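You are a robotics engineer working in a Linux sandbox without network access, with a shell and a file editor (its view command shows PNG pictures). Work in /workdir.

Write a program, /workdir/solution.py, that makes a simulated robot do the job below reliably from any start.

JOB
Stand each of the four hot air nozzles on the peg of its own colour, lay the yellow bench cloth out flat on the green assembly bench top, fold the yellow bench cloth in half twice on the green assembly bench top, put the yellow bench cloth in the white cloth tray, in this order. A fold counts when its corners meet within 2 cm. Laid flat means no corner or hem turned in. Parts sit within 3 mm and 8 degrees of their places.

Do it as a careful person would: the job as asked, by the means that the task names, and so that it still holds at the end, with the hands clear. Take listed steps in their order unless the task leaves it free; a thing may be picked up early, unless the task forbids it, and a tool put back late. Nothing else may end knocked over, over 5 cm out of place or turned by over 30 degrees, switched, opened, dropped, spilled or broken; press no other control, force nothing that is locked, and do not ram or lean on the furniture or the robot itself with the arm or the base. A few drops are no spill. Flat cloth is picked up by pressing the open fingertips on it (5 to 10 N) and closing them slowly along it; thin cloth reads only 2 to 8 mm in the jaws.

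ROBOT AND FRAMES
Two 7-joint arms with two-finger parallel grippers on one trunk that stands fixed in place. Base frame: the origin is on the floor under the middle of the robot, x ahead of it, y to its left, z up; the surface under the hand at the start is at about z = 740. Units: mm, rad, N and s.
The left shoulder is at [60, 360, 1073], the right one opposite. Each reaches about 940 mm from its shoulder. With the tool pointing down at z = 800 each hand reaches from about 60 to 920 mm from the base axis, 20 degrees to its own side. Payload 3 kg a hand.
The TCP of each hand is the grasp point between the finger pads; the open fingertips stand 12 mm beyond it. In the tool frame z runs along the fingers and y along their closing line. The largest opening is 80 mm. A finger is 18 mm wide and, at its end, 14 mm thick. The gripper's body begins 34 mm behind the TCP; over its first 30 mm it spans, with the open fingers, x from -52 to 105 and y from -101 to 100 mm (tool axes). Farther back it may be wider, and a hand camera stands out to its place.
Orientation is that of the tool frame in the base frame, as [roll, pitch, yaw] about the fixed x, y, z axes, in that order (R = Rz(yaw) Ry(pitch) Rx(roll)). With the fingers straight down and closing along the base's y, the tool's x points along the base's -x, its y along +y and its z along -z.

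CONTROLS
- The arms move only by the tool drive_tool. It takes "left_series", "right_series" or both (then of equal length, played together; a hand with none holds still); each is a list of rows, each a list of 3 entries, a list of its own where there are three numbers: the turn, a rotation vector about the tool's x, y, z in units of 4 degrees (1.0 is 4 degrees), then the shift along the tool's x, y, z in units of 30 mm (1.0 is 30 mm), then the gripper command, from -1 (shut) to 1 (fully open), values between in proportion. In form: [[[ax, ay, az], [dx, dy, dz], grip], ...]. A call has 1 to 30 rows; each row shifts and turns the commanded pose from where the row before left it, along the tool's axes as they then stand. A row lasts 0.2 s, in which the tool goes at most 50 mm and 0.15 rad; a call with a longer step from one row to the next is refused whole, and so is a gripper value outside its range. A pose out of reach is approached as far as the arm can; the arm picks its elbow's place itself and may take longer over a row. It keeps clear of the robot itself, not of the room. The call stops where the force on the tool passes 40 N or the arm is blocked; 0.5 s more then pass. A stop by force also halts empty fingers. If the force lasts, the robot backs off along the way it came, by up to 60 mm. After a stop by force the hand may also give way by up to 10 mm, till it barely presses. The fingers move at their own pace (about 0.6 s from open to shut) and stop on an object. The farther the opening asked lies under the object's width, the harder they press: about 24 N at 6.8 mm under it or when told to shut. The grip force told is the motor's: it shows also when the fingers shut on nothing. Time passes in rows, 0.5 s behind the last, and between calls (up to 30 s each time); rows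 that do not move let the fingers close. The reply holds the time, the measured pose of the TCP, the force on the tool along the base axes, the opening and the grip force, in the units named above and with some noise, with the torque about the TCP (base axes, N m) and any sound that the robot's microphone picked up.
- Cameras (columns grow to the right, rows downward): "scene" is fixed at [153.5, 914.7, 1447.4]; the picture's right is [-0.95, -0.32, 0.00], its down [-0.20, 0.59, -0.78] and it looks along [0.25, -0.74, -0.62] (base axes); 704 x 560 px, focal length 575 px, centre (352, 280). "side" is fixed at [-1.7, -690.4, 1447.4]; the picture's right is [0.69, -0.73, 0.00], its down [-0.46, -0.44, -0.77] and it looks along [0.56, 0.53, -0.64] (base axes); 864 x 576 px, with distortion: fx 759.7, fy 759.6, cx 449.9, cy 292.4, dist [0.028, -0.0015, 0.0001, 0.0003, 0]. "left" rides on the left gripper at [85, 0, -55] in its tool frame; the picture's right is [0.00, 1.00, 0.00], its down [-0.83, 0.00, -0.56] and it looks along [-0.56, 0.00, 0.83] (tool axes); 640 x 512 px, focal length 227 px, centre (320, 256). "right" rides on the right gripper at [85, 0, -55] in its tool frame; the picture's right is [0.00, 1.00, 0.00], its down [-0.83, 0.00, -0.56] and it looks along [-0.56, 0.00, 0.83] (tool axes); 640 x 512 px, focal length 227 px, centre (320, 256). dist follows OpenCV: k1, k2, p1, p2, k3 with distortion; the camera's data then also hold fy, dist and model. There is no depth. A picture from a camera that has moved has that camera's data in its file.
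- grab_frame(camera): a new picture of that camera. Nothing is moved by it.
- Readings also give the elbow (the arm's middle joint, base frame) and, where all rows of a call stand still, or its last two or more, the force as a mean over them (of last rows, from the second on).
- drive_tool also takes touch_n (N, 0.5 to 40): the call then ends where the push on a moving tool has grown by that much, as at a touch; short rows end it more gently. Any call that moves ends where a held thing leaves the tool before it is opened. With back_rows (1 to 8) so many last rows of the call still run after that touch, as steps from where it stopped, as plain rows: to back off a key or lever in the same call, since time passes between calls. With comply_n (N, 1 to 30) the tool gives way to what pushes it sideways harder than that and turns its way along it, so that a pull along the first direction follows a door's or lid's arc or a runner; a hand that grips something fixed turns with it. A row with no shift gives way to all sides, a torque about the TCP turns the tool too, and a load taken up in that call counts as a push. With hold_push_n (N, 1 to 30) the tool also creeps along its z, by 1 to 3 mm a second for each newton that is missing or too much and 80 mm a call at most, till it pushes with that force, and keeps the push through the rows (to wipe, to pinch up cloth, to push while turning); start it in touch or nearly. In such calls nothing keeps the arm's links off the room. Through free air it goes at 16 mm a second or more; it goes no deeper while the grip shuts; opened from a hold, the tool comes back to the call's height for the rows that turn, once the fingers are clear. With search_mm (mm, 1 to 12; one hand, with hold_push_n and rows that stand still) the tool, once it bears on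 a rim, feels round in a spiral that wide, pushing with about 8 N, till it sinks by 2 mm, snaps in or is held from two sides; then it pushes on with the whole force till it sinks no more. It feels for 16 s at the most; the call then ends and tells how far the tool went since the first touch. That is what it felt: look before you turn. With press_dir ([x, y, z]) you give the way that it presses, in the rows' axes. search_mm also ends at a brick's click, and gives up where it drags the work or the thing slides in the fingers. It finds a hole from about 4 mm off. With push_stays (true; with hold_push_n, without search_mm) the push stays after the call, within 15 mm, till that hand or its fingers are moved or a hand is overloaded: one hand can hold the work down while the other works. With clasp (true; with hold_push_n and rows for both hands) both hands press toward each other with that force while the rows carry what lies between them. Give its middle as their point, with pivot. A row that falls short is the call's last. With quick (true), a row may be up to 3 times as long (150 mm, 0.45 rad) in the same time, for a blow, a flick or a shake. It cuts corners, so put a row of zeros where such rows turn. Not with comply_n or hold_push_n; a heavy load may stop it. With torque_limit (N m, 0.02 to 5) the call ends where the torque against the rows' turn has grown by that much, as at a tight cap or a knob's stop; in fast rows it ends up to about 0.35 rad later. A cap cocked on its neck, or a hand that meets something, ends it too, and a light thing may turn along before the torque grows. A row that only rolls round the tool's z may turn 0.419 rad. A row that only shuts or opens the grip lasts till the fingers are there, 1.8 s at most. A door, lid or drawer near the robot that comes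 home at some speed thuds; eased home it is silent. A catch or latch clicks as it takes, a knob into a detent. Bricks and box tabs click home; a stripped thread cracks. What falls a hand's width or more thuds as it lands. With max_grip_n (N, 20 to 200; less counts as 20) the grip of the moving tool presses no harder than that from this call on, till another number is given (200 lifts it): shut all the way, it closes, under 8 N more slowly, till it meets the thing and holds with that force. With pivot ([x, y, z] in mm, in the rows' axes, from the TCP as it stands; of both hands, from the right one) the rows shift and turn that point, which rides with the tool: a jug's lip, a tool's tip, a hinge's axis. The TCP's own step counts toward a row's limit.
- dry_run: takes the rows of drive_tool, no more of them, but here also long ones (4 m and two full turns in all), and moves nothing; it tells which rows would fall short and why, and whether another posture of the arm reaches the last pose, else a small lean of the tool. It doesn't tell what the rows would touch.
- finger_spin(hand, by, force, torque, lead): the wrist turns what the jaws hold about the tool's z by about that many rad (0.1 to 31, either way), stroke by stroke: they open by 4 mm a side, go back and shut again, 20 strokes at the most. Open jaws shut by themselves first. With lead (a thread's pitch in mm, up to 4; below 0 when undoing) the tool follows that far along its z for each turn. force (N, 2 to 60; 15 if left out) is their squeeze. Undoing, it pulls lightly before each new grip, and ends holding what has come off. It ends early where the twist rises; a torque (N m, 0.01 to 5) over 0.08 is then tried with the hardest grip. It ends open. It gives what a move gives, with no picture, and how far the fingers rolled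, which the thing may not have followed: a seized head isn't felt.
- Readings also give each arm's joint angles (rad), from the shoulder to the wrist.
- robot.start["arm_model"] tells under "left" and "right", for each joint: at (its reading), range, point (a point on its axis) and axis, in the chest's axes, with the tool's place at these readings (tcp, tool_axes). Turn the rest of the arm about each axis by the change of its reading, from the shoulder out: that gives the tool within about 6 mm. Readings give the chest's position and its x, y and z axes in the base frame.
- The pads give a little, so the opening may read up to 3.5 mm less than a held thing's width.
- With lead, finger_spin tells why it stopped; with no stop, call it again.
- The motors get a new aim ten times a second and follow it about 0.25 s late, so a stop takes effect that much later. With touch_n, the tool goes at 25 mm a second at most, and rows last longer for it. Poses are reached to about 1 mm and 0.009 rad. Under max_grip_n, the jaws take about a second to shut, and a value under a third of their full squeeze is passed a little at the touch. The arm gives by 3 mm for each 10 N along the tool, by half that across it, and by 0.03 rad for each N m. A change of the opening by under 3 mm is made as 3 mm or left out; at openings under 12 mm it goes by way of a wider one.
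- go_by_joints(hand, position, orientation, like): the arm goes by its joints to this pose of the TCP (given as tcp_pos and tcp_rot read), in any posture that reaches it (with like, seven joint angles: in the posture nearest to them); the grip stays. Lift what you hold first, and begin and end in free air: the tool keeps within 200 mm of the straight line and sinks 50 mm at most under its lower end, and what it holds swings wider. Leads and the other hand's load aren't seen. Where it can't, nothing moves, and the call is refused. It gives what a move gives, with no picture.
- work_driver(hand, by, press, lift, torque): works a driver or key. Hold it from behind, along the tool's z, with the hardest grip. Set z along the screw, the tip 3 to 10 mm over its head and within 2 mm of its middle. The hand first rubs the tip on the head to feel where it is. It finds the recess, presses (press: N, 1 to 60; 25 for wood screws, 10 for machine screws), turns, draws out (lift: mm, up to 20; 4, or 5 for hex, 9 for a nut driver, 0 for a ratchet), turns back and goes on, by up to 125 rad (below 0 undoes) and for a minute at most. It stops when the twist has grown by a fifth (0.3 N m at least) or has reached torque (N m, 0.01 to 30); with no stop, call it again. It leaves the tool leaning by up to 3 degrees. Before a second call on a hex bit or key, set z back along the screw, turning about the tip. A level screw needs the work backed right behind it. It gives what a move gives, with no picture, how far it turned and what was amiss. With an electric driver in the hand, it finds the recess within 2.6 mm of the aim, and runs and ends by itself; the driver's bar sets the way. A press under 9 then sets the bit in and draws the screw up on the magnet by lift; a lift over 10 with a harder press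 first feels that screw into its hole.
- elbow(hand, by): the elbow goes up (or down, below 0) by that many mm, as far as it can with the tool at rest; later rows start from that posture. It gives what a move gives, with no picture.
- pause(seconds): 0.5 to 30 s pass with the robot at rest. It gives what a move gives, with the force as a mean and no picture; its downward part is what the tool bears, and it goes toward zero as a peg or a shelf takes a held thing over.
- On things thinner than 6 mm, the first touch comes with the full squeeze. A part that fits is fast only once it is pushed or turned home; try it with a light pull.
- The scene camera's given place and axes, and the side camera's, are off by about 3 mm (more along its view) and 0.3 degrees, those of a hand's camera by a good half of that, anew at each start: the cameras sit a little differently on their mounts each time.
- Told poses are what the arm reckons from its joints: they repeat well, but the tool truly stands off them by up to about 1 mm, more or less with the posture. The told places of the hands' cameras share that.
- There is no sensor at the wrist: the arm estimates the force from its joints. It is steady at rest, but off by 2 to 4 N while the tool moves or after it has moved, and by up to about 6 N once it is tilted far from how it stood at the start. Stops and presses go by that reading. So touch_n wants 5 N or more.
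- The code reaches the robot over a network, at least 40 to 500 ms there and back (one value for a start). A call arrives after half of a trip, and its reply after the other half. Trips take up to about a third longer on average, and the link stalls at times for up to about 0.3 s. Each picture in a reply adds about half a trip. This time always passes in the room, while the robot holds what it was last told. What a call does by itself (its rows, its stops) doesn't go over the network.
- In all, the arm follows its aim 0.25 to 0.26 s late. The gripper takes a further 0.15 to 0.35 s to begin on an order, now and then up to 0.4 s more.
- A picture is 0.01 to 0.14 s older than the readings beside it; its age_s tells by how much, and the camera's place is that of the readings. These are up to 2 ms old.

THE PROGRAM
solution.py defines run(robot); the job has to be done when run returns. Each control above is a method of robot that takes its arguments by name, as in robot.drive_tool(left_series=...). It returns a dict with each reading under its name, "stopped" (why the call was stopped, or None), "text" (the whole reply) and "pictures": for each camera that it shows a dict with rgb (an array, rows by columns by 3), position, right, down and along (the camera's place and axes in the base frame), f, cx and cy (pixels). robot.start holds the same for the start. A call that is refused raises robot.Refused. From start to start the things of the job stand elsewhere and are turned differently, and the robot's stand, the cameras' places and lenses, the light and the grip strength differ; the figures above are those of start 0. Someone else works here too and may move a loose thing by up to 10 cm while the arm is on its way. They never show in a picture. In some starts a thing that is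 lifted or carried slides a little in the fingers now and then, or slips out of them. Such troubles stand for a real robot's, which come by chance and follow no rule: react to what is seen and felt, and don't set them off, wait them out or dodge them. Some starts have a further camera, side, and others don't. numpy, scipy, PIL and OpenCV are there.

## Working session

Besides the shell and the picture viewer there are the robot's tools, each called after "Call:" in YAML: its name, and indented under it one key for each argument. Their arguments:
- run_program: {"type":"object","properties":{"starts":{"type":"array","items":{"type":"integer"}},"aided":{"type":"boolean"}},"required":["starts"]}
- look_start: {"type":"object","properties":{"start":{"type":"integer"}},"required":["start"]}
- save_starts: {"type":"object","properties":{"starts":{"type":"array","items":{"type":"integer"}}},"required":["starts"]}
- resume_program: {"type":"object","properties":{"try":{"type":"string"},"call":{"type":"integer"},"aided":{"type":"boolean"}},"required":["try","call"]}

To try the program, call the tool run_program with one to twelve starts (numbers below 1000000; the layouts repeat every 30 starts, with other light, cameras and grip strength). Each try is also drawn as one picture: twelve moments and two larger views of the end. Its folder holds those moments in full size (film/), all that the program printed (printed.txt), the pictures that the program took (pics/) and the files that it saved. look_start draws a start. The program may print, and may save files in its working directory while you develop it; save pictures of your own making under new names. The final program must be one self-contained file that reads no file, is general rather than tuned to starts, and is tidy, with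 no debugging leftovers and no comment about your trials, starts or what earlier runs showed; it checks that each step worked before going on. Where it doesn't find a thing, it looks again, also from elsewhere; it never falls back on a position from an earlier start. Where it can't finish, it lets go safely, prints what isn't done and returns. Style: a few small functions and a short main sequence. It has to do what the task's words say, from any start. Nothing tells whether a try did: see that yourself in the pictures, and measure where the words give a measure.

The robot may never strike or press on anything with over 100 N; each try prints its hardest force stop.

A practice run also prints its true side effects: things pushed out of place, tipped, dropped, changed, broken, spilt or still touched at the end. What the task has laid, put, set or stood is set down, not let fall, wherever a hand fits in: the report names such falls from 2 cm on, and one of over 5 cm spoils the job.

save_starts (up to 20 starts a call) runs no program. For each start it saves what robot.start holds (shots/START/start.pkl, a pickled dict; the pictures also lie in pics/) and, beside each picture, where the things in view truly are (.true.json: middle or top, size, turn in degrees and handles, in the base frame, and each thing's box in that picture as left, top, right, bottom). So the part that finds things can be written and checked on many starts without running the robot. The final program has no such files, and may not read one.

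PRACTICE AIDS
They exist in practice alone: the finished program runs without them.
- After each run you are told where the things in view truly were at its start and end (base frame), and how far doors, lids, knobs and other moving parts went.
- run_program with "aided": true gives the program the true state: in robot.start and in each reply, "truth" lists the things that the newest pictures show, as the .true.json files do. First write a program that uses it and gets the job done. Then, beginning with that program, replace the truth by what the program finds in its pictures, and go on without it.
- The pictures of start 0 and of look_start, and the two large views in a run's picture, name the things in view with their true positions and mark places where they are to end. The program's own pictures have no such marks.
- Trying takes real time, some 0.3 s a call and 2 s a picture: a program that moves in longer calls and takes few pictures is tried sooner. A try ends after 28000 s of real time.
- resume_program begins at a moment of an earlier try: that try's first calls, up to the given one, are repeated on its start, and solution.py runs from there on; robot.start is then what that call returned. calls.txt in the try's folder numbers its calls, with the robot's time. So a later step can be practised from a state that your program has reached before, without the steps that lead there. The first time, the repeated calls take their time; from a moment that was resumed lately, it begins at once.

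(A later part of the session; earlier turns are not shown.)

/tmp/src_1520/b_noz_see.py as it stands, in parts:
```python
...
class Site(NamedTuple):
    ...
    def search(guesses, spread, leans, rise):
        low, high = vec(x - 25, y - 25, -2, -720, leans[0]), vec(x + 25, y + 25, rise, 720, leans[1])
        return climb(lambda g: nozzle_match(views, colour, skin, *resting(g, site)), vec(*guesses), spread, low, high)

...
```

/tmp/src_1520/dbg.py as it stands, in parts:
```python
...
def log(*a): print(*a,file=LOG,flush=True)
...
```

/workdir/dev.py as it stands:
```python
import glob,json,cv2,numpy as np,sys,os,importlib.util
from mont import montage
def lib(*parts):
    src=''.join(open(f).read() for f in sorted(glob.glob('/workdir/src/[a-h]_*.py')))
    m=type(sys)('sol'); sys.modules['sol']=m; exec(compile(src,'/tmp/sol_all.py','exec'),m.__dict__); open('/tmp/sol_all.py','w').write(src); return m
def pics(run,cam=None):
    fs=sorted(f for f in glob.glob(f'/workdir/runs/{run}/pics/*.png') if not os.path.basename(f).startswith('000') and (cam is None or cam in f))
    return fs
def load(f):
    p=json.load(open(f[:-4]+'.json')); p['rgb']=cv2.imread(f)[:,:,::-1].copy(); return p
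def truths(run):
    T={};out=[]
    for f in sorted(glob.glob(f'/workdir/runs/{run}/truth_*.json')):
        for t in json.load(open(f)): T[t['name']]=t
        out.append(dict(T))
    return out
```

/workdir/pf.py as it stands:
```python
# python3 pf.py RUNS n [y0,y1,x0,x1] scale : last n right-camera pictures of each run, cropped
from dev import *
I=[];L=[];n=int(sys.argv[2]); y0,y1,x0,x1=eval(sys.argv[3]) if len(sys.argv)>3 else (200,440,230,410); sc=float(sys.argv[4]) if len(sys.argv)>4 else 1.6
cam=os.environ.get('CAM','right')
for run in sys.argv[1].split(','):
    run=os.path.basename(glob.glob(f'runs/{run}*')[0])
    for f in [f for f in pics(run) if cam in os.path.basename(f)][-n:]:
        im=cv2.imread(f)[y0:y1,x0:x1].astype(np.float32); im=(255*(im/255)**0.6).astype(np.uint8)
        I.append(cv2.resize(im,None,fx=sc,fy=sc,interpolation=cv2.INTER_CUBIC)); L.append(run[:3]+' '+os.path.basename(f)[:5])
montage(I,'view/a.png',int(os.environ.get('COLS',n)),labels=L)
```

View /workdir/view/a.png

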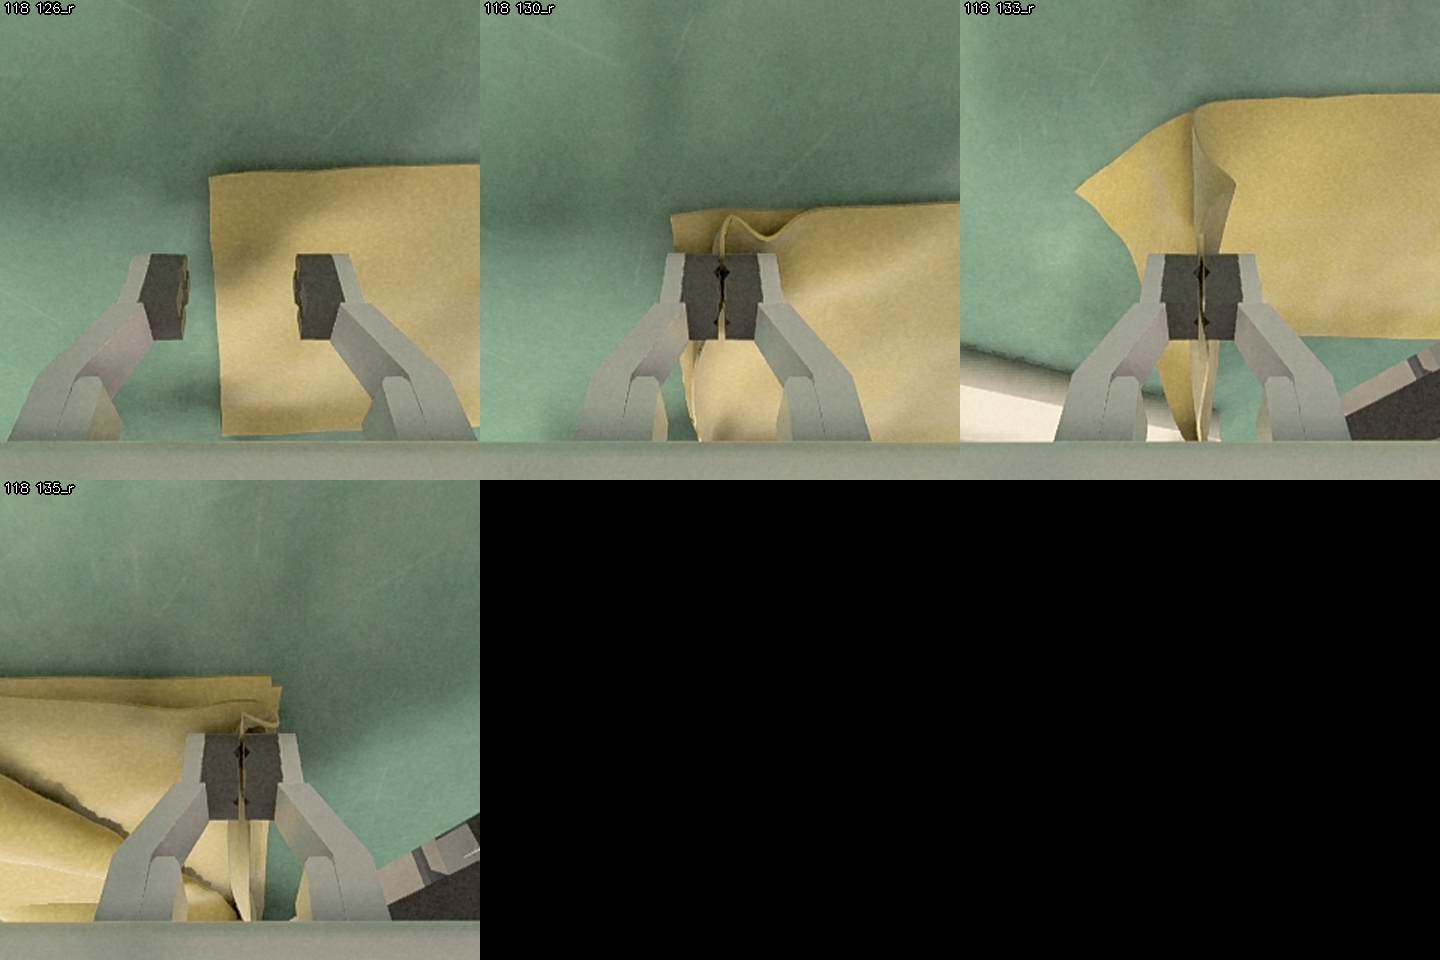

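```bash
cd /workdir && cat src/x27.py src/x28.py src/x29.py src/x30.py src/x31.py | cut -c1-220; for r in 0{89,90,91,92,93,94,95,96,97,98,99} 10{0,1,2,3,4,5,6,7,8,9} 110; do for d in runs/${r}_*; do echo "$d: $(head -1 $d/printed.txt | cut -c1-110) | $(grep -a fold2 $d/printed.txt | sed 's/.*meet/meet/' | tr '\n' ' ')"; done; done
```

```text
AMONG=(10,20,22)
def pinch2(rig,grips,stop,rise,rows,snapper):
    hover(rig, {hand: grip.pose for hand, grip in grips.items()})
    rig.move({hand: [grip.pose.at_height(760, step=8)] for hand, grip in grips.items()}, touch_n=12)
    rig.move({hand: [rig.aim[hand]] * 5 + [rig.aim[hand].moved(min(1,k/2) * grip.slide, jaw=stop) for k in range(1,rows+1)]
              for hand, grip in grips.items()}, hold_push_n=max(grip.push for grip in grips.values()))
    
    rig.move({hand: [grip.pose.at_height(rig.aim[hand].p[2]+rise, jaw=stop).moved(grip.slide)] * 3 + [grip.pose.at_height(rig.aim[hand].p[2]+rise, jaw=0).moved(grip.slide)] * 4 for hand,grip in grips.items()})
    hold(rig, {hand: [rig.aim[hand].moved(25 * UP, step=13)] for hand in grips})
    rig.aim |= {hand: rig.measured(hand) for hand in grips}
W=((36,0,80,10),(36,0,80,10),(100,0,80,12),(100,80,80,30))
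def fold2(rig,lane,patch,ahead=0,jaw=80,push=20,inset=8,z=790,x=290,way=W,drag=50,stop=18,rise=7,rows=6):
    grips=middle_grips(patch,inset,ahead,jaw=jaw,push=push); l,r=grips['left'][0].p,grips['right'][0].p; t=bearing(l-r)-90; mid=lambda:hand_line(rig)[0]
    pinch2(rig,grips,stop,rise,rows,lambda tag:snap(rig,tag,t,mid()))
    middle, span, turn = hand_line(rig)
    places = landing(lane.point(x, 15, z), heading(30), 140, drag)
    carry_line(rig, span + 3, [at_height(middle, places[0][2])], turn, 30); snap(rig,'hung',t,mid())
    carry_line(rig, span + 3, places, 30, 30)
    m=mid(); snap(rig,'laid',30,m)
    rig.move({hand: [rig.aim[hand].moved(a * heading(30) + rise * UP, jaw=j, step=step) for a, rise, j, step in way] for hand in HANDS})
    snap(rig,'free',30,m); print(meet())
def experiment(rig,lane,patch):
    v=V[variant()]; print(v); fold2(rig,lane,patch,**v)
W2=((15,25,0,12),(51,25,80,10),(51,25,80,10),(115,25,80,12),(115,100,80,30))
def rel(tag,patch):
    c=np.array(SPY.truth['yellow bench cloth']['own_corners']); a=heading(wrap(patch.box.turn+90,45,180)); b=np.cross(UP,a)
    print(tag,np.round(patch.box),((c-c[0])@np.array([a,b,UP]).T).round().astype(int).tolist(),meet())
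def stow_b(rig,lane,patch,off=0,drag=15,depth=34):
    tray=lane.tray; b=heading(wrap(patch.box.turn,135,180))
    grip=edge_grip(patch.edge(patch.middle+off*np.cross(b,UP),b),-b,depth,-150)
    pinch2(rig,{'left':grip._replace(slide=grip.slide*(1-20/grip.pose.jaw),push=16)},20,7,5,None); rig.aim['left']=rig.aim['left'].but(roll=0); print('o',rig.opening('left')); p=rig.aim['left']; ahead=heading(tray.turn+1
    places=landing(tray.point(-74,off-12,768),ahead,200,drag)
    up=[Pose(at_height(p.p-40*b,860),p.yaw,jaw=0,step=25),Pose(at_height(p.p-120*b,1010),p.yaw,jaw=0,step=25)]
    hold(rig,{'left':[eased(q,'left') for q in up+[Pose(at_height(places[0],1010),tray.turn-90,jaw=0,step=25)]]}); snap(rig,'hung',tray.turn+90,rig.aim['left'].p,'left')
    hold(rig,{'left':[eased(Pose(q+4*UP,tray.turn-90,jaw=0,step=20),'left') for q in places]})
    release(rig,['left'],jaw=26)
def stow_c(rig,lane,patch,drag=10,depth=34):
    tray=lane.tray; a=heading(wrap(patch.box.turn+90,45,180))
    grip=edge_grip(patch.edge(patch.middle,a),-a,depth,-60)
    pinch(rig,{'left':grip}); p=rig.aim['left']; ahead=heading(tray.turn+90)
    places=landing(tray.point(0,58,768),ahead,140,drag)
    up=[Pose(at_height(p.p-30*a,840),p.yaw,jaw=0,step=25),Pose(at_height(p.p-80*a,970),p.yaw,jaw=0,step=25)]
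    hold(rig,{'left':[eased(q,'left') for q in up+[Pose(at_height(places[0],970),tray.turn,jaw=0,step=25)]]}); snap(rig,'hung',tray.turn+90,rig.aim['left'].p,'left')
    hold(rig,{'left':[eased(Pose(q+4*UP,tray.turn,jaw=0,step=20),'left') for q in places]})
    release(rig,['left'],jaw=26)
def experiment(rig,lane,patch):
    v,st,w=V[variant()]; print(v,st.__name__,w); fold2(rig,lane,patch,**{**dict(z=762,way=W2,x=270),**v})
    patch=find_cloth(rig,lane); rel('fold2',patch); st(rig,lane,patch,**w)
    patch=cloth_patch(look_down(rig,'left',lane.tray.point(0,0,1000))); rel('tray',patch)
AMONG=(10,20,22)
def film(rig,lane,patch,ahead=0,inset=4,jaw=80,push=20,stops=(52,27,0),first=0):
    grips=middle_grips(patch,inset,ahead,jaw=jaw,push=push); l,r=grips['left'][0].p,grips['right'][0].p; t=bearing(l-r)-90
    s=lambda tag:snap(rig,tag,t,hand_line(rig)[0])
    if first:
        rig.move({h:[g.pose.at_height(850)] for h,g in grips.items()})
        pinch(rig,{'left':middle_grips(patch,10,ahead,jaw=44,push=12)['left']}); rig.go('left',rig.aim['left'].at_height(first,step=12))
        grips={'right':grips['right']}
    hover(rig, {hand: grip.pose for hand, grip in grips.items()})
    rig.move({hand: [grip.pose.at_height(760, step=8)] for hand, grip in grips.items()}, touch_n=12)
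    if first: s('open')
    for stop in stops:
        rig.move({hand: [rig.aim[hand]] * 5 + [rig.aim[hand].but(jaw=stop)]*5 for hand in grips}, hold_push_n=push); s('gather')
    for dz in (20,140):
        z=rig.aim['right'].p[2]+dz
        rig.move({hand: [rig.aim[hand].at_height(max(z,rig.aim[hand].p[2]),step=16)] for hand in HANDS}); s('up')
def experiment(rig,lane,patch):
    v=V[variant()]; print(v); film(rig,lane,patch,**v)
AMONG=(16,)
def rel(tag,patch):
    c=np.array(SPY.truth['yellow bench cloth']['own_corners']); a=heading(wrap(patch.box.turn+90,45,180)); b=np.cross(UP,a)
    print(tag,np.round(patch.box),str(((c-at_height(c.mean(0),740))@np.array([a,b,UP]).T).round().astype(int).tolist()).replace(', ',','),meet())
def finish(rig,lane,t,span=None):
    s=lambda tag:snap(rig,tag,t,hand_line(rig)[0])
    middle, span0, turn = hand_line(rig); span=span or span0+3
    places = landing(lane.point(280, 15, 765), heading(30), 150, 50)
    carry_line(rig, span, [at_height(middle, places[0][2])], turn, 30); s('hung')
    carry_line(rig, span, places, 30, 30)
    release(rig, HANDS, 8 * heading(30)); patch=find_cloth(rig,lane); rel('fold2',patch); return patch
def ridge(rig,lane,patch,first=815,jaw=38,inset=30,push=12,lin=10,fwd=14):
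    l=middle_grips(patch,lin,0,jaw=38,push=12)['left']; r=middle_grips(patch,inset,0,jaw=jaw,push=push)['right']
    t=bearing(l.pose.p-r.pose.p)-90; m=(l.pose.p+r.pose.p)/2; span=length(l.pose.p-r.pose.p)
    s=lambda tag:snap(rig,tag,t,m)
    rig.move({'left':[l.pose.at_height(850)],'right':[r.pose.at_height(850).moved(-30*heading(t+90))]})
    pinch(rig,{'left':l}); rig.go('left',rig.aim['left'].at_height(first,step=12,tilt=12).moved(-fwd*heading(t+90)))
    rig.go('right',r.pose.at_height(770)); s('open')
    pinch(rig,{'right':r}); s('got')
    rig.go('right',rig.aim['right'].at_height(first,step=15))
    return finish(rig,lane,t,span-2)
def side(rig,lane,patch,depth=34,roll=1.5,push=14):
    l=middle_grips(patch,10,0,jaw=38,push=12)['left']; e=middle_grips(patch,0,0)['right'].pose.p; way=unit(l.pose.p-e)
    t=bearing(way)-90; r=edge_grip(e,way,depth,t); r=r._replace(pose=r.pose.but(roll=np.sign(r.pose.roll)*roll),push=push); l=l._replace(pose=l.pose.but(tilt=12))
    s=lambda tag:snap(rig,tag,t,hand_line(rig)[0])
    rig.move({'right':[r.pose.at_height(850)]}); hover(rig,{'right':r.pose}); rig.go('right',r.pose.at_height(760,step=8)); s('open')
    pinch(rig,{'right':r}); s('got')
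    rig.go('right',rig.aim['right'].at_height(810,step=12)); s('up')
def experiment(rig,lane,patch):
    f,v=V[variant()]; print(f.__name__,v); f(rig,lane,patch,**v)
def peel(rig,lane,patch,back=15,first=12,second=0,rise=5,lin=12,push=7):
    G=middle_grips(patch,first,0); l=middle_grips(patch,lin,0,jaw=38)['left']; r=G['right']; way=unit(l.pose.p-r.pose.p); t=bearing(way)-90; m=(l.pose.p+r.pose.p)/2
    s=lambda tag:snap(rig,tag,t,m)
    hover(rig,{'left':l.pose,'right':r.pose})
    rig.go('right',r.pose.at_height(760,step=8),touch_n=12)
    rig.go('right',*[rig.aim['right']]*5,*[rig.aim['right'].but(jaw=0)]*3,hold_push_n=7)
    p=r.pose.at_height(754+rise,jaw=0,step=5)
    rig.go('right',p,p.moved(back*way),p.moved(back*way,jaw=36),p.moved(back*way,jaw=36),p.moved((second-first)*way,jaw=36),p.moved((second-first)*way,jaw=36)); s('peeled')
    grips={'left':l,'right':r._replace(pose=r.pose.moved((second-first)*way),slide=0*way)}
    rig.move({hand: [grip.pose.at_height(760, step=8)] for hand, grip in grips.items()}, touch_n=12)
    rig.move({hand: [rig.aim[hand]] * 5 + [rig.aim[hand].moved(share * grip.slide, jaw=0) for share in (0.5, 1, 1)] for hand, grip in grips.items()}, hold_push_n=push)
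    rig.move({hand: [rig.aim[hand].moved(25 * UP, step=13,jaw=0)] for hand in grips}); rig.aim |= {hand: rig.measured(hand) for hand in grips}; s('got')
    return finish(rig,lane,t)
def knead(rig,lane,patch,inset=12,push=7,jaw=36,n=3,ahead=0):
    r=middle_grips(patch,inset,ahead,jaw=jaw)['right']; l=middle_grips(patch,12,0)['left']; way=unit(l.pose.p-r.pose.p); t=bearing(way)-90; m=(l.pose.p+r.pose.p)/2
    s=lambda tag:snap(rig,tag,t,m)
    hover(rig,{'right':r.pose}); rig.go('right',r.pose.at_height(760,step=8),touch_n=12)
    for k in range(n):
        rig.go('right',*[rig.aim['right']]*4,*[rig.aim['right'].but(jaw=0)]*2,hold_push_n=push); rig.go('right',*[rig.aim['right']]*2); s('shut')
        if k<n-1: rig.go('right',*[rig.aim['right'].but(jaw=jaw)]*3); s('open')
    rig.go('right',rig.aim['right'].moved(25*UP,step=13)); s('up')
AMONG=(16,)
def rel(tag,patch):
    c=np.array(SPY.truth['yellow bench cloth']['own_corners']); a=heading(wrap(patch.box.turn+90,45,180)); b=np.cross(UP,a)
    print(tag,np.round(patch.box),str(((c-at_height(c.mean(0),740))@np.array([a,b,UP]).T).round().astype(int).tolist()).replace(', ',','),meet())
def kpinch(rig,grips,need,pushes,snapper=None,cam='right'):
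    hover(rig, {hand: grip.pose for hand, grip in grips.items()})
    rig.move({hand: [grip.pose.at_height(760, step=8)] for hand, grip in grips.items()}, touch_n=12)
    for hand,grip in grips.items():
        for k,push in enumerate(pushes):
            if k: rig.go(hand,*[rig.aim[hand].but(jaw=grip.pose.jaw)]*3)
            rig.go(hand,*[rig.aim[hand]]*4,*[rig.aim[hand].but(jaw=0)]*2,hold_push_n=push); print(hand[0],push,rig.opening(hand),end='; ')
            if snapper: snapper()
            if rig.opening(hand)>need[hand]: break
    print()
    hold(rig, {hand: [rig.aim[hand].moved(25 * UP, step=13)] for hand in grips})
    rig.aim |= {hand: rig.measured(hand) for hand in grips}
def fold2(rig,lane,patch,inset=12):
    grips=middle_grips(patch,inset,0)
    kpinch(rig,dict(reversed(grips.items())),{'left':2,'right':3.4},(7,5,10,7))
    middle, span, turn = hand_line(rig)
    places = landing(lane.point(280, 15, 765), heading(30), 150, 50)
    carry_line(rig, span+3, [at_height(middle, places[0][2])], turn, 30)
    carry_line(rig, span+3, places, 30, 30)
    release(rig, HANDS, 8 * heading(30)); patch=find_cloth(rig,lane); rel('fold2',patch); return patch
def stow2(rig,lane,patch,inset=29,off=0,jaw=36,pushes=(7,5,10,14),need=5.5):
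    tray=lane.tray; b=heading(wrap(patch.box.turn,135,180)); e=patch.edge(patch.middle+off*np.cross(b,UP),b)
    grip=Grip(Pose(at_height(e-inset*b,TOUCH_Z),wrap(bearing(b)-90,-150,180),jaw=jaw),0*b)
    kpinch(rig,{'left':grip},{'left':need},pushes,lambda:rig.look('left'))
    start=rig.aim['left']; rig.look('left')
    places = landing(tray.point(-74+inset-17, off-12, 770), heading(tray.turn + 180), 210-inset, 15)
    lift = [Pose(at_height(start.p - back * b, z), start.yaw, jaw=0, step=25) for back, z in ((40, 860), (120, 1010))]
    lower = [Pose(place, tray.turn - 90, jaw=0, step=22) for place in (at_height(places[0], 1010), *places)]
    for path in (lift, lower): hold(rig, {"left": [eased(pose, "left") for pose in path]})
    release(rig, ["left"], 8*heading(tray.turn+180))
    patch=cloth_patch(look_down(rig,'left',lane.tray.point(0,0,1000))); rel('tray',patch)
def experiment(rig,lane,patch):
    v,f,w=V[variant()]; print(v,f.__name__,w); f(rig,lane,fold2(rig,lane,patch,**v),**w)
def epinch(rig,hand,grip,need,tries):
    hover(rig,{hand:grip.pose}); rig.go(hand,grip.pose.at_height(761,step=8),touch_n=12); rig.look(hand)
    for k,push in enumerate(tries):
        if k: rig.go(hand,rig.aim[hand].moved(2*UP),*[rig.aim[hand].moved(2*UP-grip.slide,jaw=grip.pose.jaw)]*4)
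        n=8; p=rig.aim[hand]
        rig.go(hand,*[p]*5,*[p.moved(grip.slide*min(1,(i+1)/4),jaw=0) for i in range(n)],hold_push_n=push); print(push,rig.opening(hand),rig.reading[hand+'_tcp_pos'][2],end='; '); rig.look(hand)
        if rig.opening(hand)>need: break
    hold(rig, {hand: [rig.aim[hand].moved(25 * UP, step=13)]}); rig.aim[hand]=rig.measured(hand); print(rig.opening(hand)); rig.look(hand)
def stow3(rig,lane,patch,depth=32,roll=2,off=0,tries=(7,7,12),need=3.3):
    tray=lane.tray; b=heading(wrap(patch.box.turn,135,180)); e=patch.edge(patch.middle+off*np.cross(b,UP),b)
    grip=edge_grip(e,-b,depth,-150); grip=grip._replace(pose=grip.pose.but(roll=np.sign(grip.pose.roll)*roll))
    epinch(rig,'left',grip,need,tries); start=rig.aim['left']
    if rig.opening('left')<need-.3: return
    places = landing(tray.point(-78, off-12, 770), heading(tray.turn + 180), 200, 15)
    lift = [Pose(at_height(start.p - back * b, z), start.yaw, jaw=0, step=25) for back, z in ((40, 860), (120, 1010))]
    lower = [Pose(place, tray.turn - 90, jaw=0, step=22) for place in (at_height(places[0], 1010), *places)]
    for path in (lift, lower): hold(rig, {"left": [eased(pose, "left") for pose in path]})
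    release(rig, ["left"], 8*heading(tray.turn+180),30)
    patch=cloth_patch(look_down(rig,'left',lane.tray.point(0,0,1000))); rel('tray',patch)
def stow4(rig,lane,patch,depth=32,roll=2,tries=(7,7,12),need=3.3,lift=803):
    tray=lane.tray; ahead = heading(wrap(patch.box.turn + 90, 45, 180))
    edge = patch.edge(patch.middle + 85 * np.cross(UP, ahead), ahead)
    grip=edge_grip(edge, -ahead, depth, bearing(ahead) - 90); grip=grip._replace(pose=grip.pose.but(roll=np.sign(grip.pose.roll)*roll))
    epinch(rig,'left',grip,need,tries)
    way = ((190, -290, 780, -110), (185, -135, lift, -45), (-40, 25, lift, -5), (-95, 52, 768, 0))
    hold(rig, {"left": [eased(Pose(tray.point(x, y, z), tray.turn + yaw, jaw=0, step=25), "left") for x, y, z, yaw in way]})
    release(rig, ["left"], jaw=26)
    patch=cloth_patch(look_down(rig,'left',lane.tray.point(0,0,1000))); rel('tray',patch)
def experiment(rig,lane,patch):
    f,w=V[variant()]; print(f.__name__,w); f(rig,lane,patch,**w)
def stow5(rig,lane,patch,depth=32,roll=2,tries=(7,7,12),need=3.3,h=880,diag=False,full=False):
    tray=lane.tray; a = heading(wrap(patch.box.turn + 90, 45, 180)); b=np.cross(UP,a)
    out=unit(a+b) if diag else a; edge=patch.extreme(out)-2*out if diag else patch.edge(patch.middle + 85 * b, a)
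    grip=edge_grip(edge, -out, depth, bearing(a) - 90); grip=grip._replace(pose=grip.pose.but(roll=np.sign(grip.pose.roll)*roll))
    epinch(rig,'left',grip,need,tries); p=rig.aim['left']; dy=45*diag
    end=tray.point(-95, 52, 768); ahead=heading(tray.turn+145); d=unit(patch.middle-p.p); d[2]=0
    P=lambda q,yaw:eased(Pose(q,yaw,jaw=0,step=25),'left')
    if full:
        places=landing(end,ahead,235,25)
        hold(rig,{'left':[P(at_height(p.p+40*d,860),p.yaw),P(at_height(p.p+130*d,1040),p.yaw),P(at_height(places[0],1040),tray.turn+dy)]}); rig.look('left')
        hold(rig,{'left':[P(q,tray.turn+dy) for q in places]})
    else:
        r=h-755; back=0.55*r+15
        way=[P(tray.point(190,-290,780),tray.turn-110+dy),P(tray.point(185,-135,h),tray.turn-45+dy),P(at_height(end-back*ahead,h),tray.turn-5+dy)]
        hold(rig,{'left':way}); rig.look('left')
        hold(rig,{'left':[P(at_height(end-(0.15*r+15)*ahead,755+r/2),tray.turn+dy),P(end-15*ahead,tray.turn+dy),P(end,tray.turn+dy)]})
    release(rig, ["left"], jaw=26)
    patch=cloth_patch(look_down(rig,'left',lane.tray.point(0,0,1000))); rel('tray',patch)
def snapc(rig,tag,turn):
    rig.robot.grab_frame(camera='left'); c=np.array(SPY.truth['yellow bench cloth']['own_corners']); a=heading(turn); b=np.cross(UP,a)
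    q=(c-at_height(c.mean(0),740))@np.array([a,b,UP]).T
    print(tag,'top-bot',np.round((q[1]+q[2]-q[0]-q[3])/2).astype(int).tolist(),'z',round(q[:,2].mean()),meet()[-4:],end=' | ')
def trailer(p0,f0,p1,f1,L=160,n=12):
    w0,w1=p0-L*heading(f0),p1-L*heading(f1); D=length((w1-w0)[:2]); out=[]; last=f0
    for t in np.linspace(0,1,n+1)[1:]:
        w=(2*t**3-3*t*t+1)*w0+(t**3-2*t*t+t)*D*heading(f0)+(3*t*t-2*t**3)*w1+(t**3-t*t)*D*heading(f1)
        v=(6*t*t-6*t)*(w0-w1)+(3*t*t-4*t+1)*D*heading(f0)+(3*t*t-2*t)*D*heading(f1)
        last=wrap(bearing(v),last); out.append((w+L*heading(last),last))
    return out
def stow6(rig,lane,patch,s=0,h=803,low=775,L=160,snaps=(4,8),step=25,slope=0.7,depth=32):
    tray=lane.tray; a = heading(wrap(patch.box.turn + 90, 45, 180)); b=np.cross(UP,a)
    grip=edge_grip(patch.edge(patch.middle + s * b, a), -a, depth, bearing(a) - 90); grip=grip._replace(pose=grip.pose.but(roll=np.sign(grip.pose.roll)*2))
    epinch(rig,'left',grip,3.3,(7,7,12)); p=rig.aim['left']; off=np.degrees(np.arctan2(s,65))
    end=tray.point(-1.1*s,64-s/8,768); poses=[]
    for q,f in trailer(p.p,bearing(a)+off,end,tray.turn+90+off,L):
        y=(q-tray.point(0,0,0))@heading(tray.turn+90); z=min(np.interp(y,(-190,-130),(low,h)),768+length((q-end)[:2])*slope)
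        poses.append(eased(Pose(at_height(q,z),f-off-90,jaw=0,step=step),'left'))
    for i,j in zip((0,*snaps),(*snaps,len(poses))):
        hold(rig,{'left':poses[i:j]}); snapc(rig,j,poses[j-1].yaw+90)
    print(); release(rig, ["left"], jaw=26)
    patch=cloth_patch(look_down(rig,'left',lane.tray.point(0,0,1000))); rel('tray',patch)
runs/089_start16: ridge {} | meet [4, 13, 14, 25, 33, 35] 
runs/090_start16: ridge {'first': 835, 'fwd': 22, 'inset': 22} | meet [1, 5, 5, 45, 46, 47] 
runs/091_start16: side {} | 
runs/092_start16: peel {} | meet [4, 5, 5, 6, 9, 10] 
runs/093_start16: knead {} | 
runs/094_start16: {} stow2 {} | meet [4, 6, 7, 7, 10, 14] 
runs/095_start16: stow3 {} | 
runs/096_start16: stow4 {} | 
runs/097_start16: stow5 {'h': 880} | 
runs/098_start16: stow5 {'full': True, 'diag': True} | 
runs/099_start16: stow6 {'s': 0} | 
runs/100_start16: stow6 {'s': 45} | 
runs/101_start16: stow6 {'s': 0, 'h': 840} | 
runs/102_start16: stow6 {'s': 0, 'h': 790} | 
runs/103_start16: stow6 {'s': -35, 'h': 815} | 
runs/104_start16: stow6 {'s': 20, 'h': 820, 'step': 12} | 
runs/105_start16: stow6 {'s': 8, 'h': 880, 'slope': 1.1} | 
runs/106_start16: stow6 {'s': 8, 'h': 840, 'depth': 24} | 
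runs/107_start16: stow6 {'s': 8, 'h': 840, 'low': 765, 'step': 40} | 
runs/108_start16: stow6 {'s': 0, 'h': 830, 'depth': 19} | 
runs/109_start16: stow6 {'s': 0, 'h': 830, 'depth': 27} | 
runs/110_start16: stow6 {'s': 15, 'h': 830, 'depth': 22} | 
```

```bash
cd /workdir && for r in 089 092 093 112 113 114 115 116 117; do cat runs/${r}_*/printed.txt | cut -c1-200; echo; done; cat src/x33.py; grep -a -A0 'SEE' runs/111_*/log.txt | grep -a '\[1\]' | cut -c1-200 | head -30
```

```text
ridge {}
open [[147,-90,1],[-146,-86,1],[-145,-90,2],[148,-91,3]] 4.0 37.6
got [[133,-93,1],[-134,-87,1],[-122,-96,2],[129,-95,2]] 4.0 3.0
hung [[7,-102,47],[-11,-91,39],[-13,-111,54],[35,-109,57]] 4.0 3.0
fold2 [217. 156. -62.] [[1,-7,3],[-11,2,1],[-12,-2,2],[22,7,1]] meet [4, 13, 14, 25, 33, 35]

peel {}
peeled [[147,-106,1],[-146,-101,1],[-145,-107,1],[148,-109,2]] 37.6 35.6
got [[127,-111,1],[-133,-105,1],[-131,-110,1],[128,-114,3]] 2.6 3.6
hung [[-2,-101,42],[-3,-97,45],[-7,-104,49],[9,-104,45]] 2.6 3.6
fold2 [219. 155. -61.] [[0,1,2],[-3,3,2],[-3,-2,3],[6,-2,1]] meet [4, 5, 5, 6, 9, 10]

knead {}
shut [[134,-106,1],[-133,-103,1],[-130,-108,1],[132,-110,2]] 79.9 4.0
open [[142,-101,1],[-139,-99,1],[-137,-104,1],[143,-104,2]] 79.9 35.3
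shut [[133,-107,1],[-131,-104,1],[-129,-109,1],[133,-109,2]] 79.9 5.0
open [[142,-101,1],[-135,-102,1],[-133,-106,2],[144,-103,2]] 79.9 35.6
shut [[133,-107,1],[-129,-105,1],[-127,-110,1],[133,-109,2]] 79.9 4.0
up [[131,-109,1],[-128,-106,1],[-127,-111,1],[131,-112,2]] 79.9 4.0

fold3 {}
at [[-148,-89,1],[150,-94,3],[151,-97,8],[-146,-93,3]] 35.6 35.9
peeled [[-146,-88,1],[148,-92,3],[148,-94,8],[-140,-92,3]] 35.6 35.9
got [[-139,-92,1],[137,-99,3],[136,-102,6],[-126,-98,2]] 35.6 3.8
hung [[-6,-91,39],[2,-97,39],[11,-95,46],[-14,-91,51]] 1.6 1.9
fold2 [212. 162. -57.] [[-5,2,5],[-4,-4,1],[6,-2,1],[3,4,8]] meet [7, 9, 10, 11, 12, 13]

fold3 {'mode': 'pinch'}
at [[-147,-89,1],[150,-95,3],[151,-97,8],[-145,-93,3]] 35.6 35.9
first 2.4
peeled [[-143,-90,1],[146,-96,3],[125,-109,7],[-129,-95,4]] 35.6 36.2
got [[-144,-89,1],[146,-97,3],[125,-109,7],[-129,-96,4]] 35.6 2.2
hung [[-87,-2,2],[90,-1,5],[6,-88,46],[-3,-86,48]] 1.6 2.2
fold2 [261. 208. -57.] [[-67,56,1],[73,82,1],[0,-71,1],[-6,-67,5]] meet [8, 138, 143, 144, 170, 170]

probe {'kinds': [('p3', {}), ('rock', {'back': 10, 'rock': 15, 'inset': 3}), ('slow12', {'inset': 12, 'slow': 1}), ('rock', {'back': 10, 'rock': 15, 'inset': 3}), ('p3', {}), ('p3', {}), ('rock', {'ba
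p3 0 o 2.7 z 755.1 [8, 35] | rock -60 o 2.2 z 754.5 [2, 20] | slow12 60 o 2.4 z 755.3 [4, 37] | rock -30 o 3.2 z 755.0 [3, 36] | p3 30 o 2.7 z 755.0 [3, 19] | p3 -90 o 2.4 z 755.2 [0, 15] | rock 90 o 

fold4 {}
first [[-147,-89,1],[147,-96,3],[134,-107,7],[-126,-102,2]] 35.6 1.9
back [[-147,-89,1],[146,-96,3],[130,-108,7],[-125,-101,3]] 35.6 1.9
open [[-147,-89,1],[147,-96,3],[131,-106,8],[-127,-99,4]] 35.6 35.4
got [[-135,-95,1],[134,-101,3],[122,-109,7],[-119,-102,3]] 35.6 2.7
hung [[7,-109,44],[14,-115,47],[20,-104,50],[-12,-99,51]] 1.4 2.7
fold2 [213. 157. -59.] [[-7,-3,4],[0,-6,1],[11,-3,1],[-4,12,7]] meet [9, 11, 15, 19, 19, 22]

fold5 {}
open [[-143,-90,1],[147,-95,3],[132,-105,8],[-129,-97,3]] 35.6 35.6
got [[-143,-90,1],[146,-96,3],[131,-106,6],[-128,-98,3]] 35.6 2.2
free [[-143,-90,1],[147,-95,3],[131,-106,8],[-129,-97,4]] 35.6 24.0
regrip [[-143,-90,1],[147,-95,3],[131,-106,8],[-129,-97,4]] 35.6 1.9
hung [[-85,-10,1],[89,-8,5],[9,-93,44],[-17,-93,48]] 1.6 1.9
fold2 [248. 220. -62.] [[-74,50,2],[74,88,1],[1,-70,1],[-1,-67,6]] meet [6, 138, 142, 153, 172, 174]

fold5 {'regrip': False, 'back': 9, 'first': 6, 'tilt': 25}
open [[-145,-89,1],[147,-95,3],[131,-107,8],[-131,-100,3]] 35.6 35.9
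got [[-144,-89,1],[147,-95,3],[131,-108,7],[-128,-100,3]] 35.6 2.2
hung [[-84,-11,2],[85,-9,5],[7,-95,45],[-17,-94,47]] 1.6 2.2
fold2 [253. 222. -60.] [[-70,61,14],[63,84,1],[6,-75,1],[0,-69,5]] meet [9, 135, 148, 156, 166, 169]

def seps(rig):
    v=rig.look('right'); c=np.array(SPY.truth['yellow bench cloth']['own_corners']); a=heading(30)
    far=c@a>(c@a).mean(); pairs=[(0,1),(2,3)] if far[0]!=far[1] else [(0,3),(1,2)]
    return np.array([abs((c[i]-c[j])@a) for i,j in pairs]),v
def tipped(p,tilt):
    tip=p.p+12*p.axes[:,2]; q=p.but(tilt=tilt); return q.but(p=tip-12*q.axes[:,2])
def probe(rig,lane,patch,kinds):
    for pos,(name,o) in zip((0,-60,60,-30,30,-90,90,-45,45,0),kinds):
        e=middle_grips(patch,0,pos)['right'].pose; way=heading(e.yaw); jaw=o.get('jaw',36); push=o.get('push',7)
        g=tipped(e.moved(o.get('inset',3)*way,jaw=jaw),o.get('tilt',0))
        if rig.aim['right'].p[2]>800: hover(rig,{'right':g})
        else: rig.go('right',rig.aim['right'].at_height(775),g.at_height(775)); rig.aim['right']=rig.measured('right')
        rig.go('right',g.at_height(761,step=8)); d0,_=seps(rig); p=rig.aim['right']; rows=[p]*4
        if 'back' in o: p=p.moved(o['back']*way,step=4); rows.append(p)
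        if 'rock' in o: p=tipped(p,o['rock']).but(step=8); rows.append(p)
        if o.get('slow'): rows+=[p.but(jaw=j) for j in np.arange(jaw-3.2,11,-3.2)]
        rig.go('right',*rows,*[p.but(jaw=0)]*3,hold_push_n=push); d1,_=seps(rig)
        print(name,pos,'o',rig.opening('right'),'z',rig.reading['right_tcp_pos'][2],(d0-d1).round().astype(int).tolist(),end=' | ')
        p=rig.aim['right']; q=tipped(p,o.get('tilt',0)).moved(-o.get('back',0)*way,jaw=jaw+4,step=8)
        rig.go('right',*[p.but(jaw=jaw+4)]*2,q,hold_push_n=7)
A=('p3',{}); B=('rock',dict(back=10,rock=15,inset=3)); C=('slow12',dict(inset=12,slow=1)); D=('p12',dict(inset=12))
runs/111_start36/log.txt:   SEE box [303.2, 212.9, 30.5] mid [553.1, 47.5] area 63732 blunt 4/0/4/0 flaw 90/92/117/123 L [295.3, 300.3] W [206.1, 209.2] [1]  meet [7, 7, 291, 294, 295, 297] 0.51
runs/111_start40/log.txt:   SEE box [304.3, 216.3, 30.0] mid [533.1, -80.1] area 63915 blunt 4/0/5/0 flaw 90/92/120/124 L [298.0, 297.1] W [206.1, 207.1] [1]  meet [2, 12, 292, 293, 296, 297] 0.51
runs/111_start42/log.txt:   SEE box [302.4, 212.1, 29.4] mid [554.2, 26.4] area 63003 blunt 1/1/4/1 flaw 94/90/121/122 L [296.8, 296.3] W [208.1, 203.4] [1]  meet [3, 8, 293, 295, 297, 298] 0.51
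runs/111_start42/log.txt:   SEE box [303.6, 214.4, 31.8] mid [557.1, 25.9] area 62086 blunt 5/0/6/1 flaw 95/104/121/138 L [287.5, 300.9] W [196.2, 203.6] [1]  meet [8, 16, 271, 275, 284, 289] 0.5
runs/111_start54/log.txt:   SEE box [303.7, 210.9, 29.4] mid [553.0, -29.0] area 62072 blunt 7/-2/3/0 flaw 93/98/117/127 L [294.2, 299.9] W [201.2, 203.4] [1]  meet [6, 9, 291, 292, 298, 300] 0.51
```

```bash
cd /workdir && cat > f1.py <<'E'
import glob,re,json,sys,numpy as np
for d in sorted(glob.glob('runs/'+(sys.argv[1] if len(sys.argv)>1 else '*'))):
    try: L=open(d+'/log.txt').read().split('\n')
    except: continue
    step=''; c=None
    for l in L:
        if l.startswith('STEP'): step=l.split()[1]
        m=re.search(r'#(\d+) pic left cloth (\[\[.*\]\])',l)
        if m: n=int(m[1])
        if l.startswith('   SEE') and step=='fold_once' and 'meet' in l:
            step=''
            b=eval(re.search(r'box (\[.*?\])',l)[1])
            try: t=[x for x in json.load(open(f'{d}/truth_{n:03d}.json')) if 'own_corners' in x][0]
            except Exception as e: continue
            c=np.array(t['own_corners']); a=np.radians(b[2]); u=np.array([np.cos(a),np.sin(a),0]); o=np.array([np.sin(a),-np.cos(a),0])
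            i=np.argsort(c@u); out=[]
            for pr in (i[:2],i[2:]):
                lo,up=pr[np.argsort(c[pr,2])]; out.append((int(round((c[lo]-c[up])@o)),int(round((c[lo]-c[up])@u)),int(c[lo,2]-740),int(c[up,2]-740)))
            print(d[5:],n,b,out)
E
python3 f1.py
```

```text
036_start10 131 [307.6, 212.2, 29.5] [(-4, -8, 1, 1), (-4, -5, 1, 1)]
045_start19 69 [307.9, 215.0, 30.3] [(8, -7, 1, 11), (-6, 5, 2, 6)]
045_start7 58 [307.9, 212.6, 31.4] [(1, -15, 1, 16), (-1, -5, 1, 4)]
051_start4 110 [303.9, 211.3, 29.9] [(-3, -6, 1, 2), (-4, 1, 1, 5)]
063_start10 153 [305.0, 213.1, 30.2] [(7, -14, 1, 16), (-1, 3, 1, 9)]
063_start20 131 [304.8, 213.9, 30.0] [(-2, -1, 1, 2), (-3, -1, 1, 2)]
063_start22 115 [303.7, 211.1, 29.7] [(-8, -4, 1, 6), (-1, 3, 1, 11)]
088_start16 61 [301.5, 215.2, 29.2] [(-5, -1, 1, 2), (-3, -1, 1, 3)]
088_start19 75 [420.7, 306.3, -5.9] [(294, -23, 3, 10), (293, 13, 1, 3)]
088_start19 105 [419.3, 313.2, 3.1] [(292, -22, 1, 1), (-293, -20, 1, 1)]
088_start19 135 [305.9, 216.1, 29.6] [(1, 0, 1, 11), (1, 3, 1, 7)]
088_start3 94 [304.3, 212.2, 29.9] [(-5, -2, 1, 3), (-3, -1, 3, 8)]
088_start7 96 [304.7, 215.1, 30.3] [(-3, -3, 6, 11), (-4, 1, 1, 7)]
111_start36 264 [303.2, 212.9, 30.5] [(-5, -3, 1, 5), (-4, -3, 6, 11)]
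111_start40 273 [304.3, 216.3, 30.0] [(-2, -4, 1, 12), (-2, -1, 1, 2)]
111_start42 220 [302.4, 212.1, 29.4] [(-2, -1, 5, 7), (1, 3, 4, 11)]
111_start54 272 [303.7, 210.9, 29.4] [(-5, -7, 1, 1), (-5, -2, 1, 1)]
```

```bash
cd /workdir && CAM=right COLS=3 python3 pf.py 112,115 6 220,440,220,420 2.4; ls runs/112*/pics runs/115*/pics | head -50
```

```text
runs/112_start3/pics:
123_left.json
123_left.png
125_right.json
125_right.png
130_right.json
130_right.png
132_right.json
132_right.png
135_right.json
135_right.png
138_right.json
138_right.png
143_left.json
143_left.png

runs/115_start3/pics:
124_left.json
124_left.png
128_right.json
128_right.png
130_right.json
130_right.png
133_right.json
133_right.png
135_right.json
135_right.png
139_right.json
139_right.png
141_right.json
141_right.png
147_left.json
147_left.png
```

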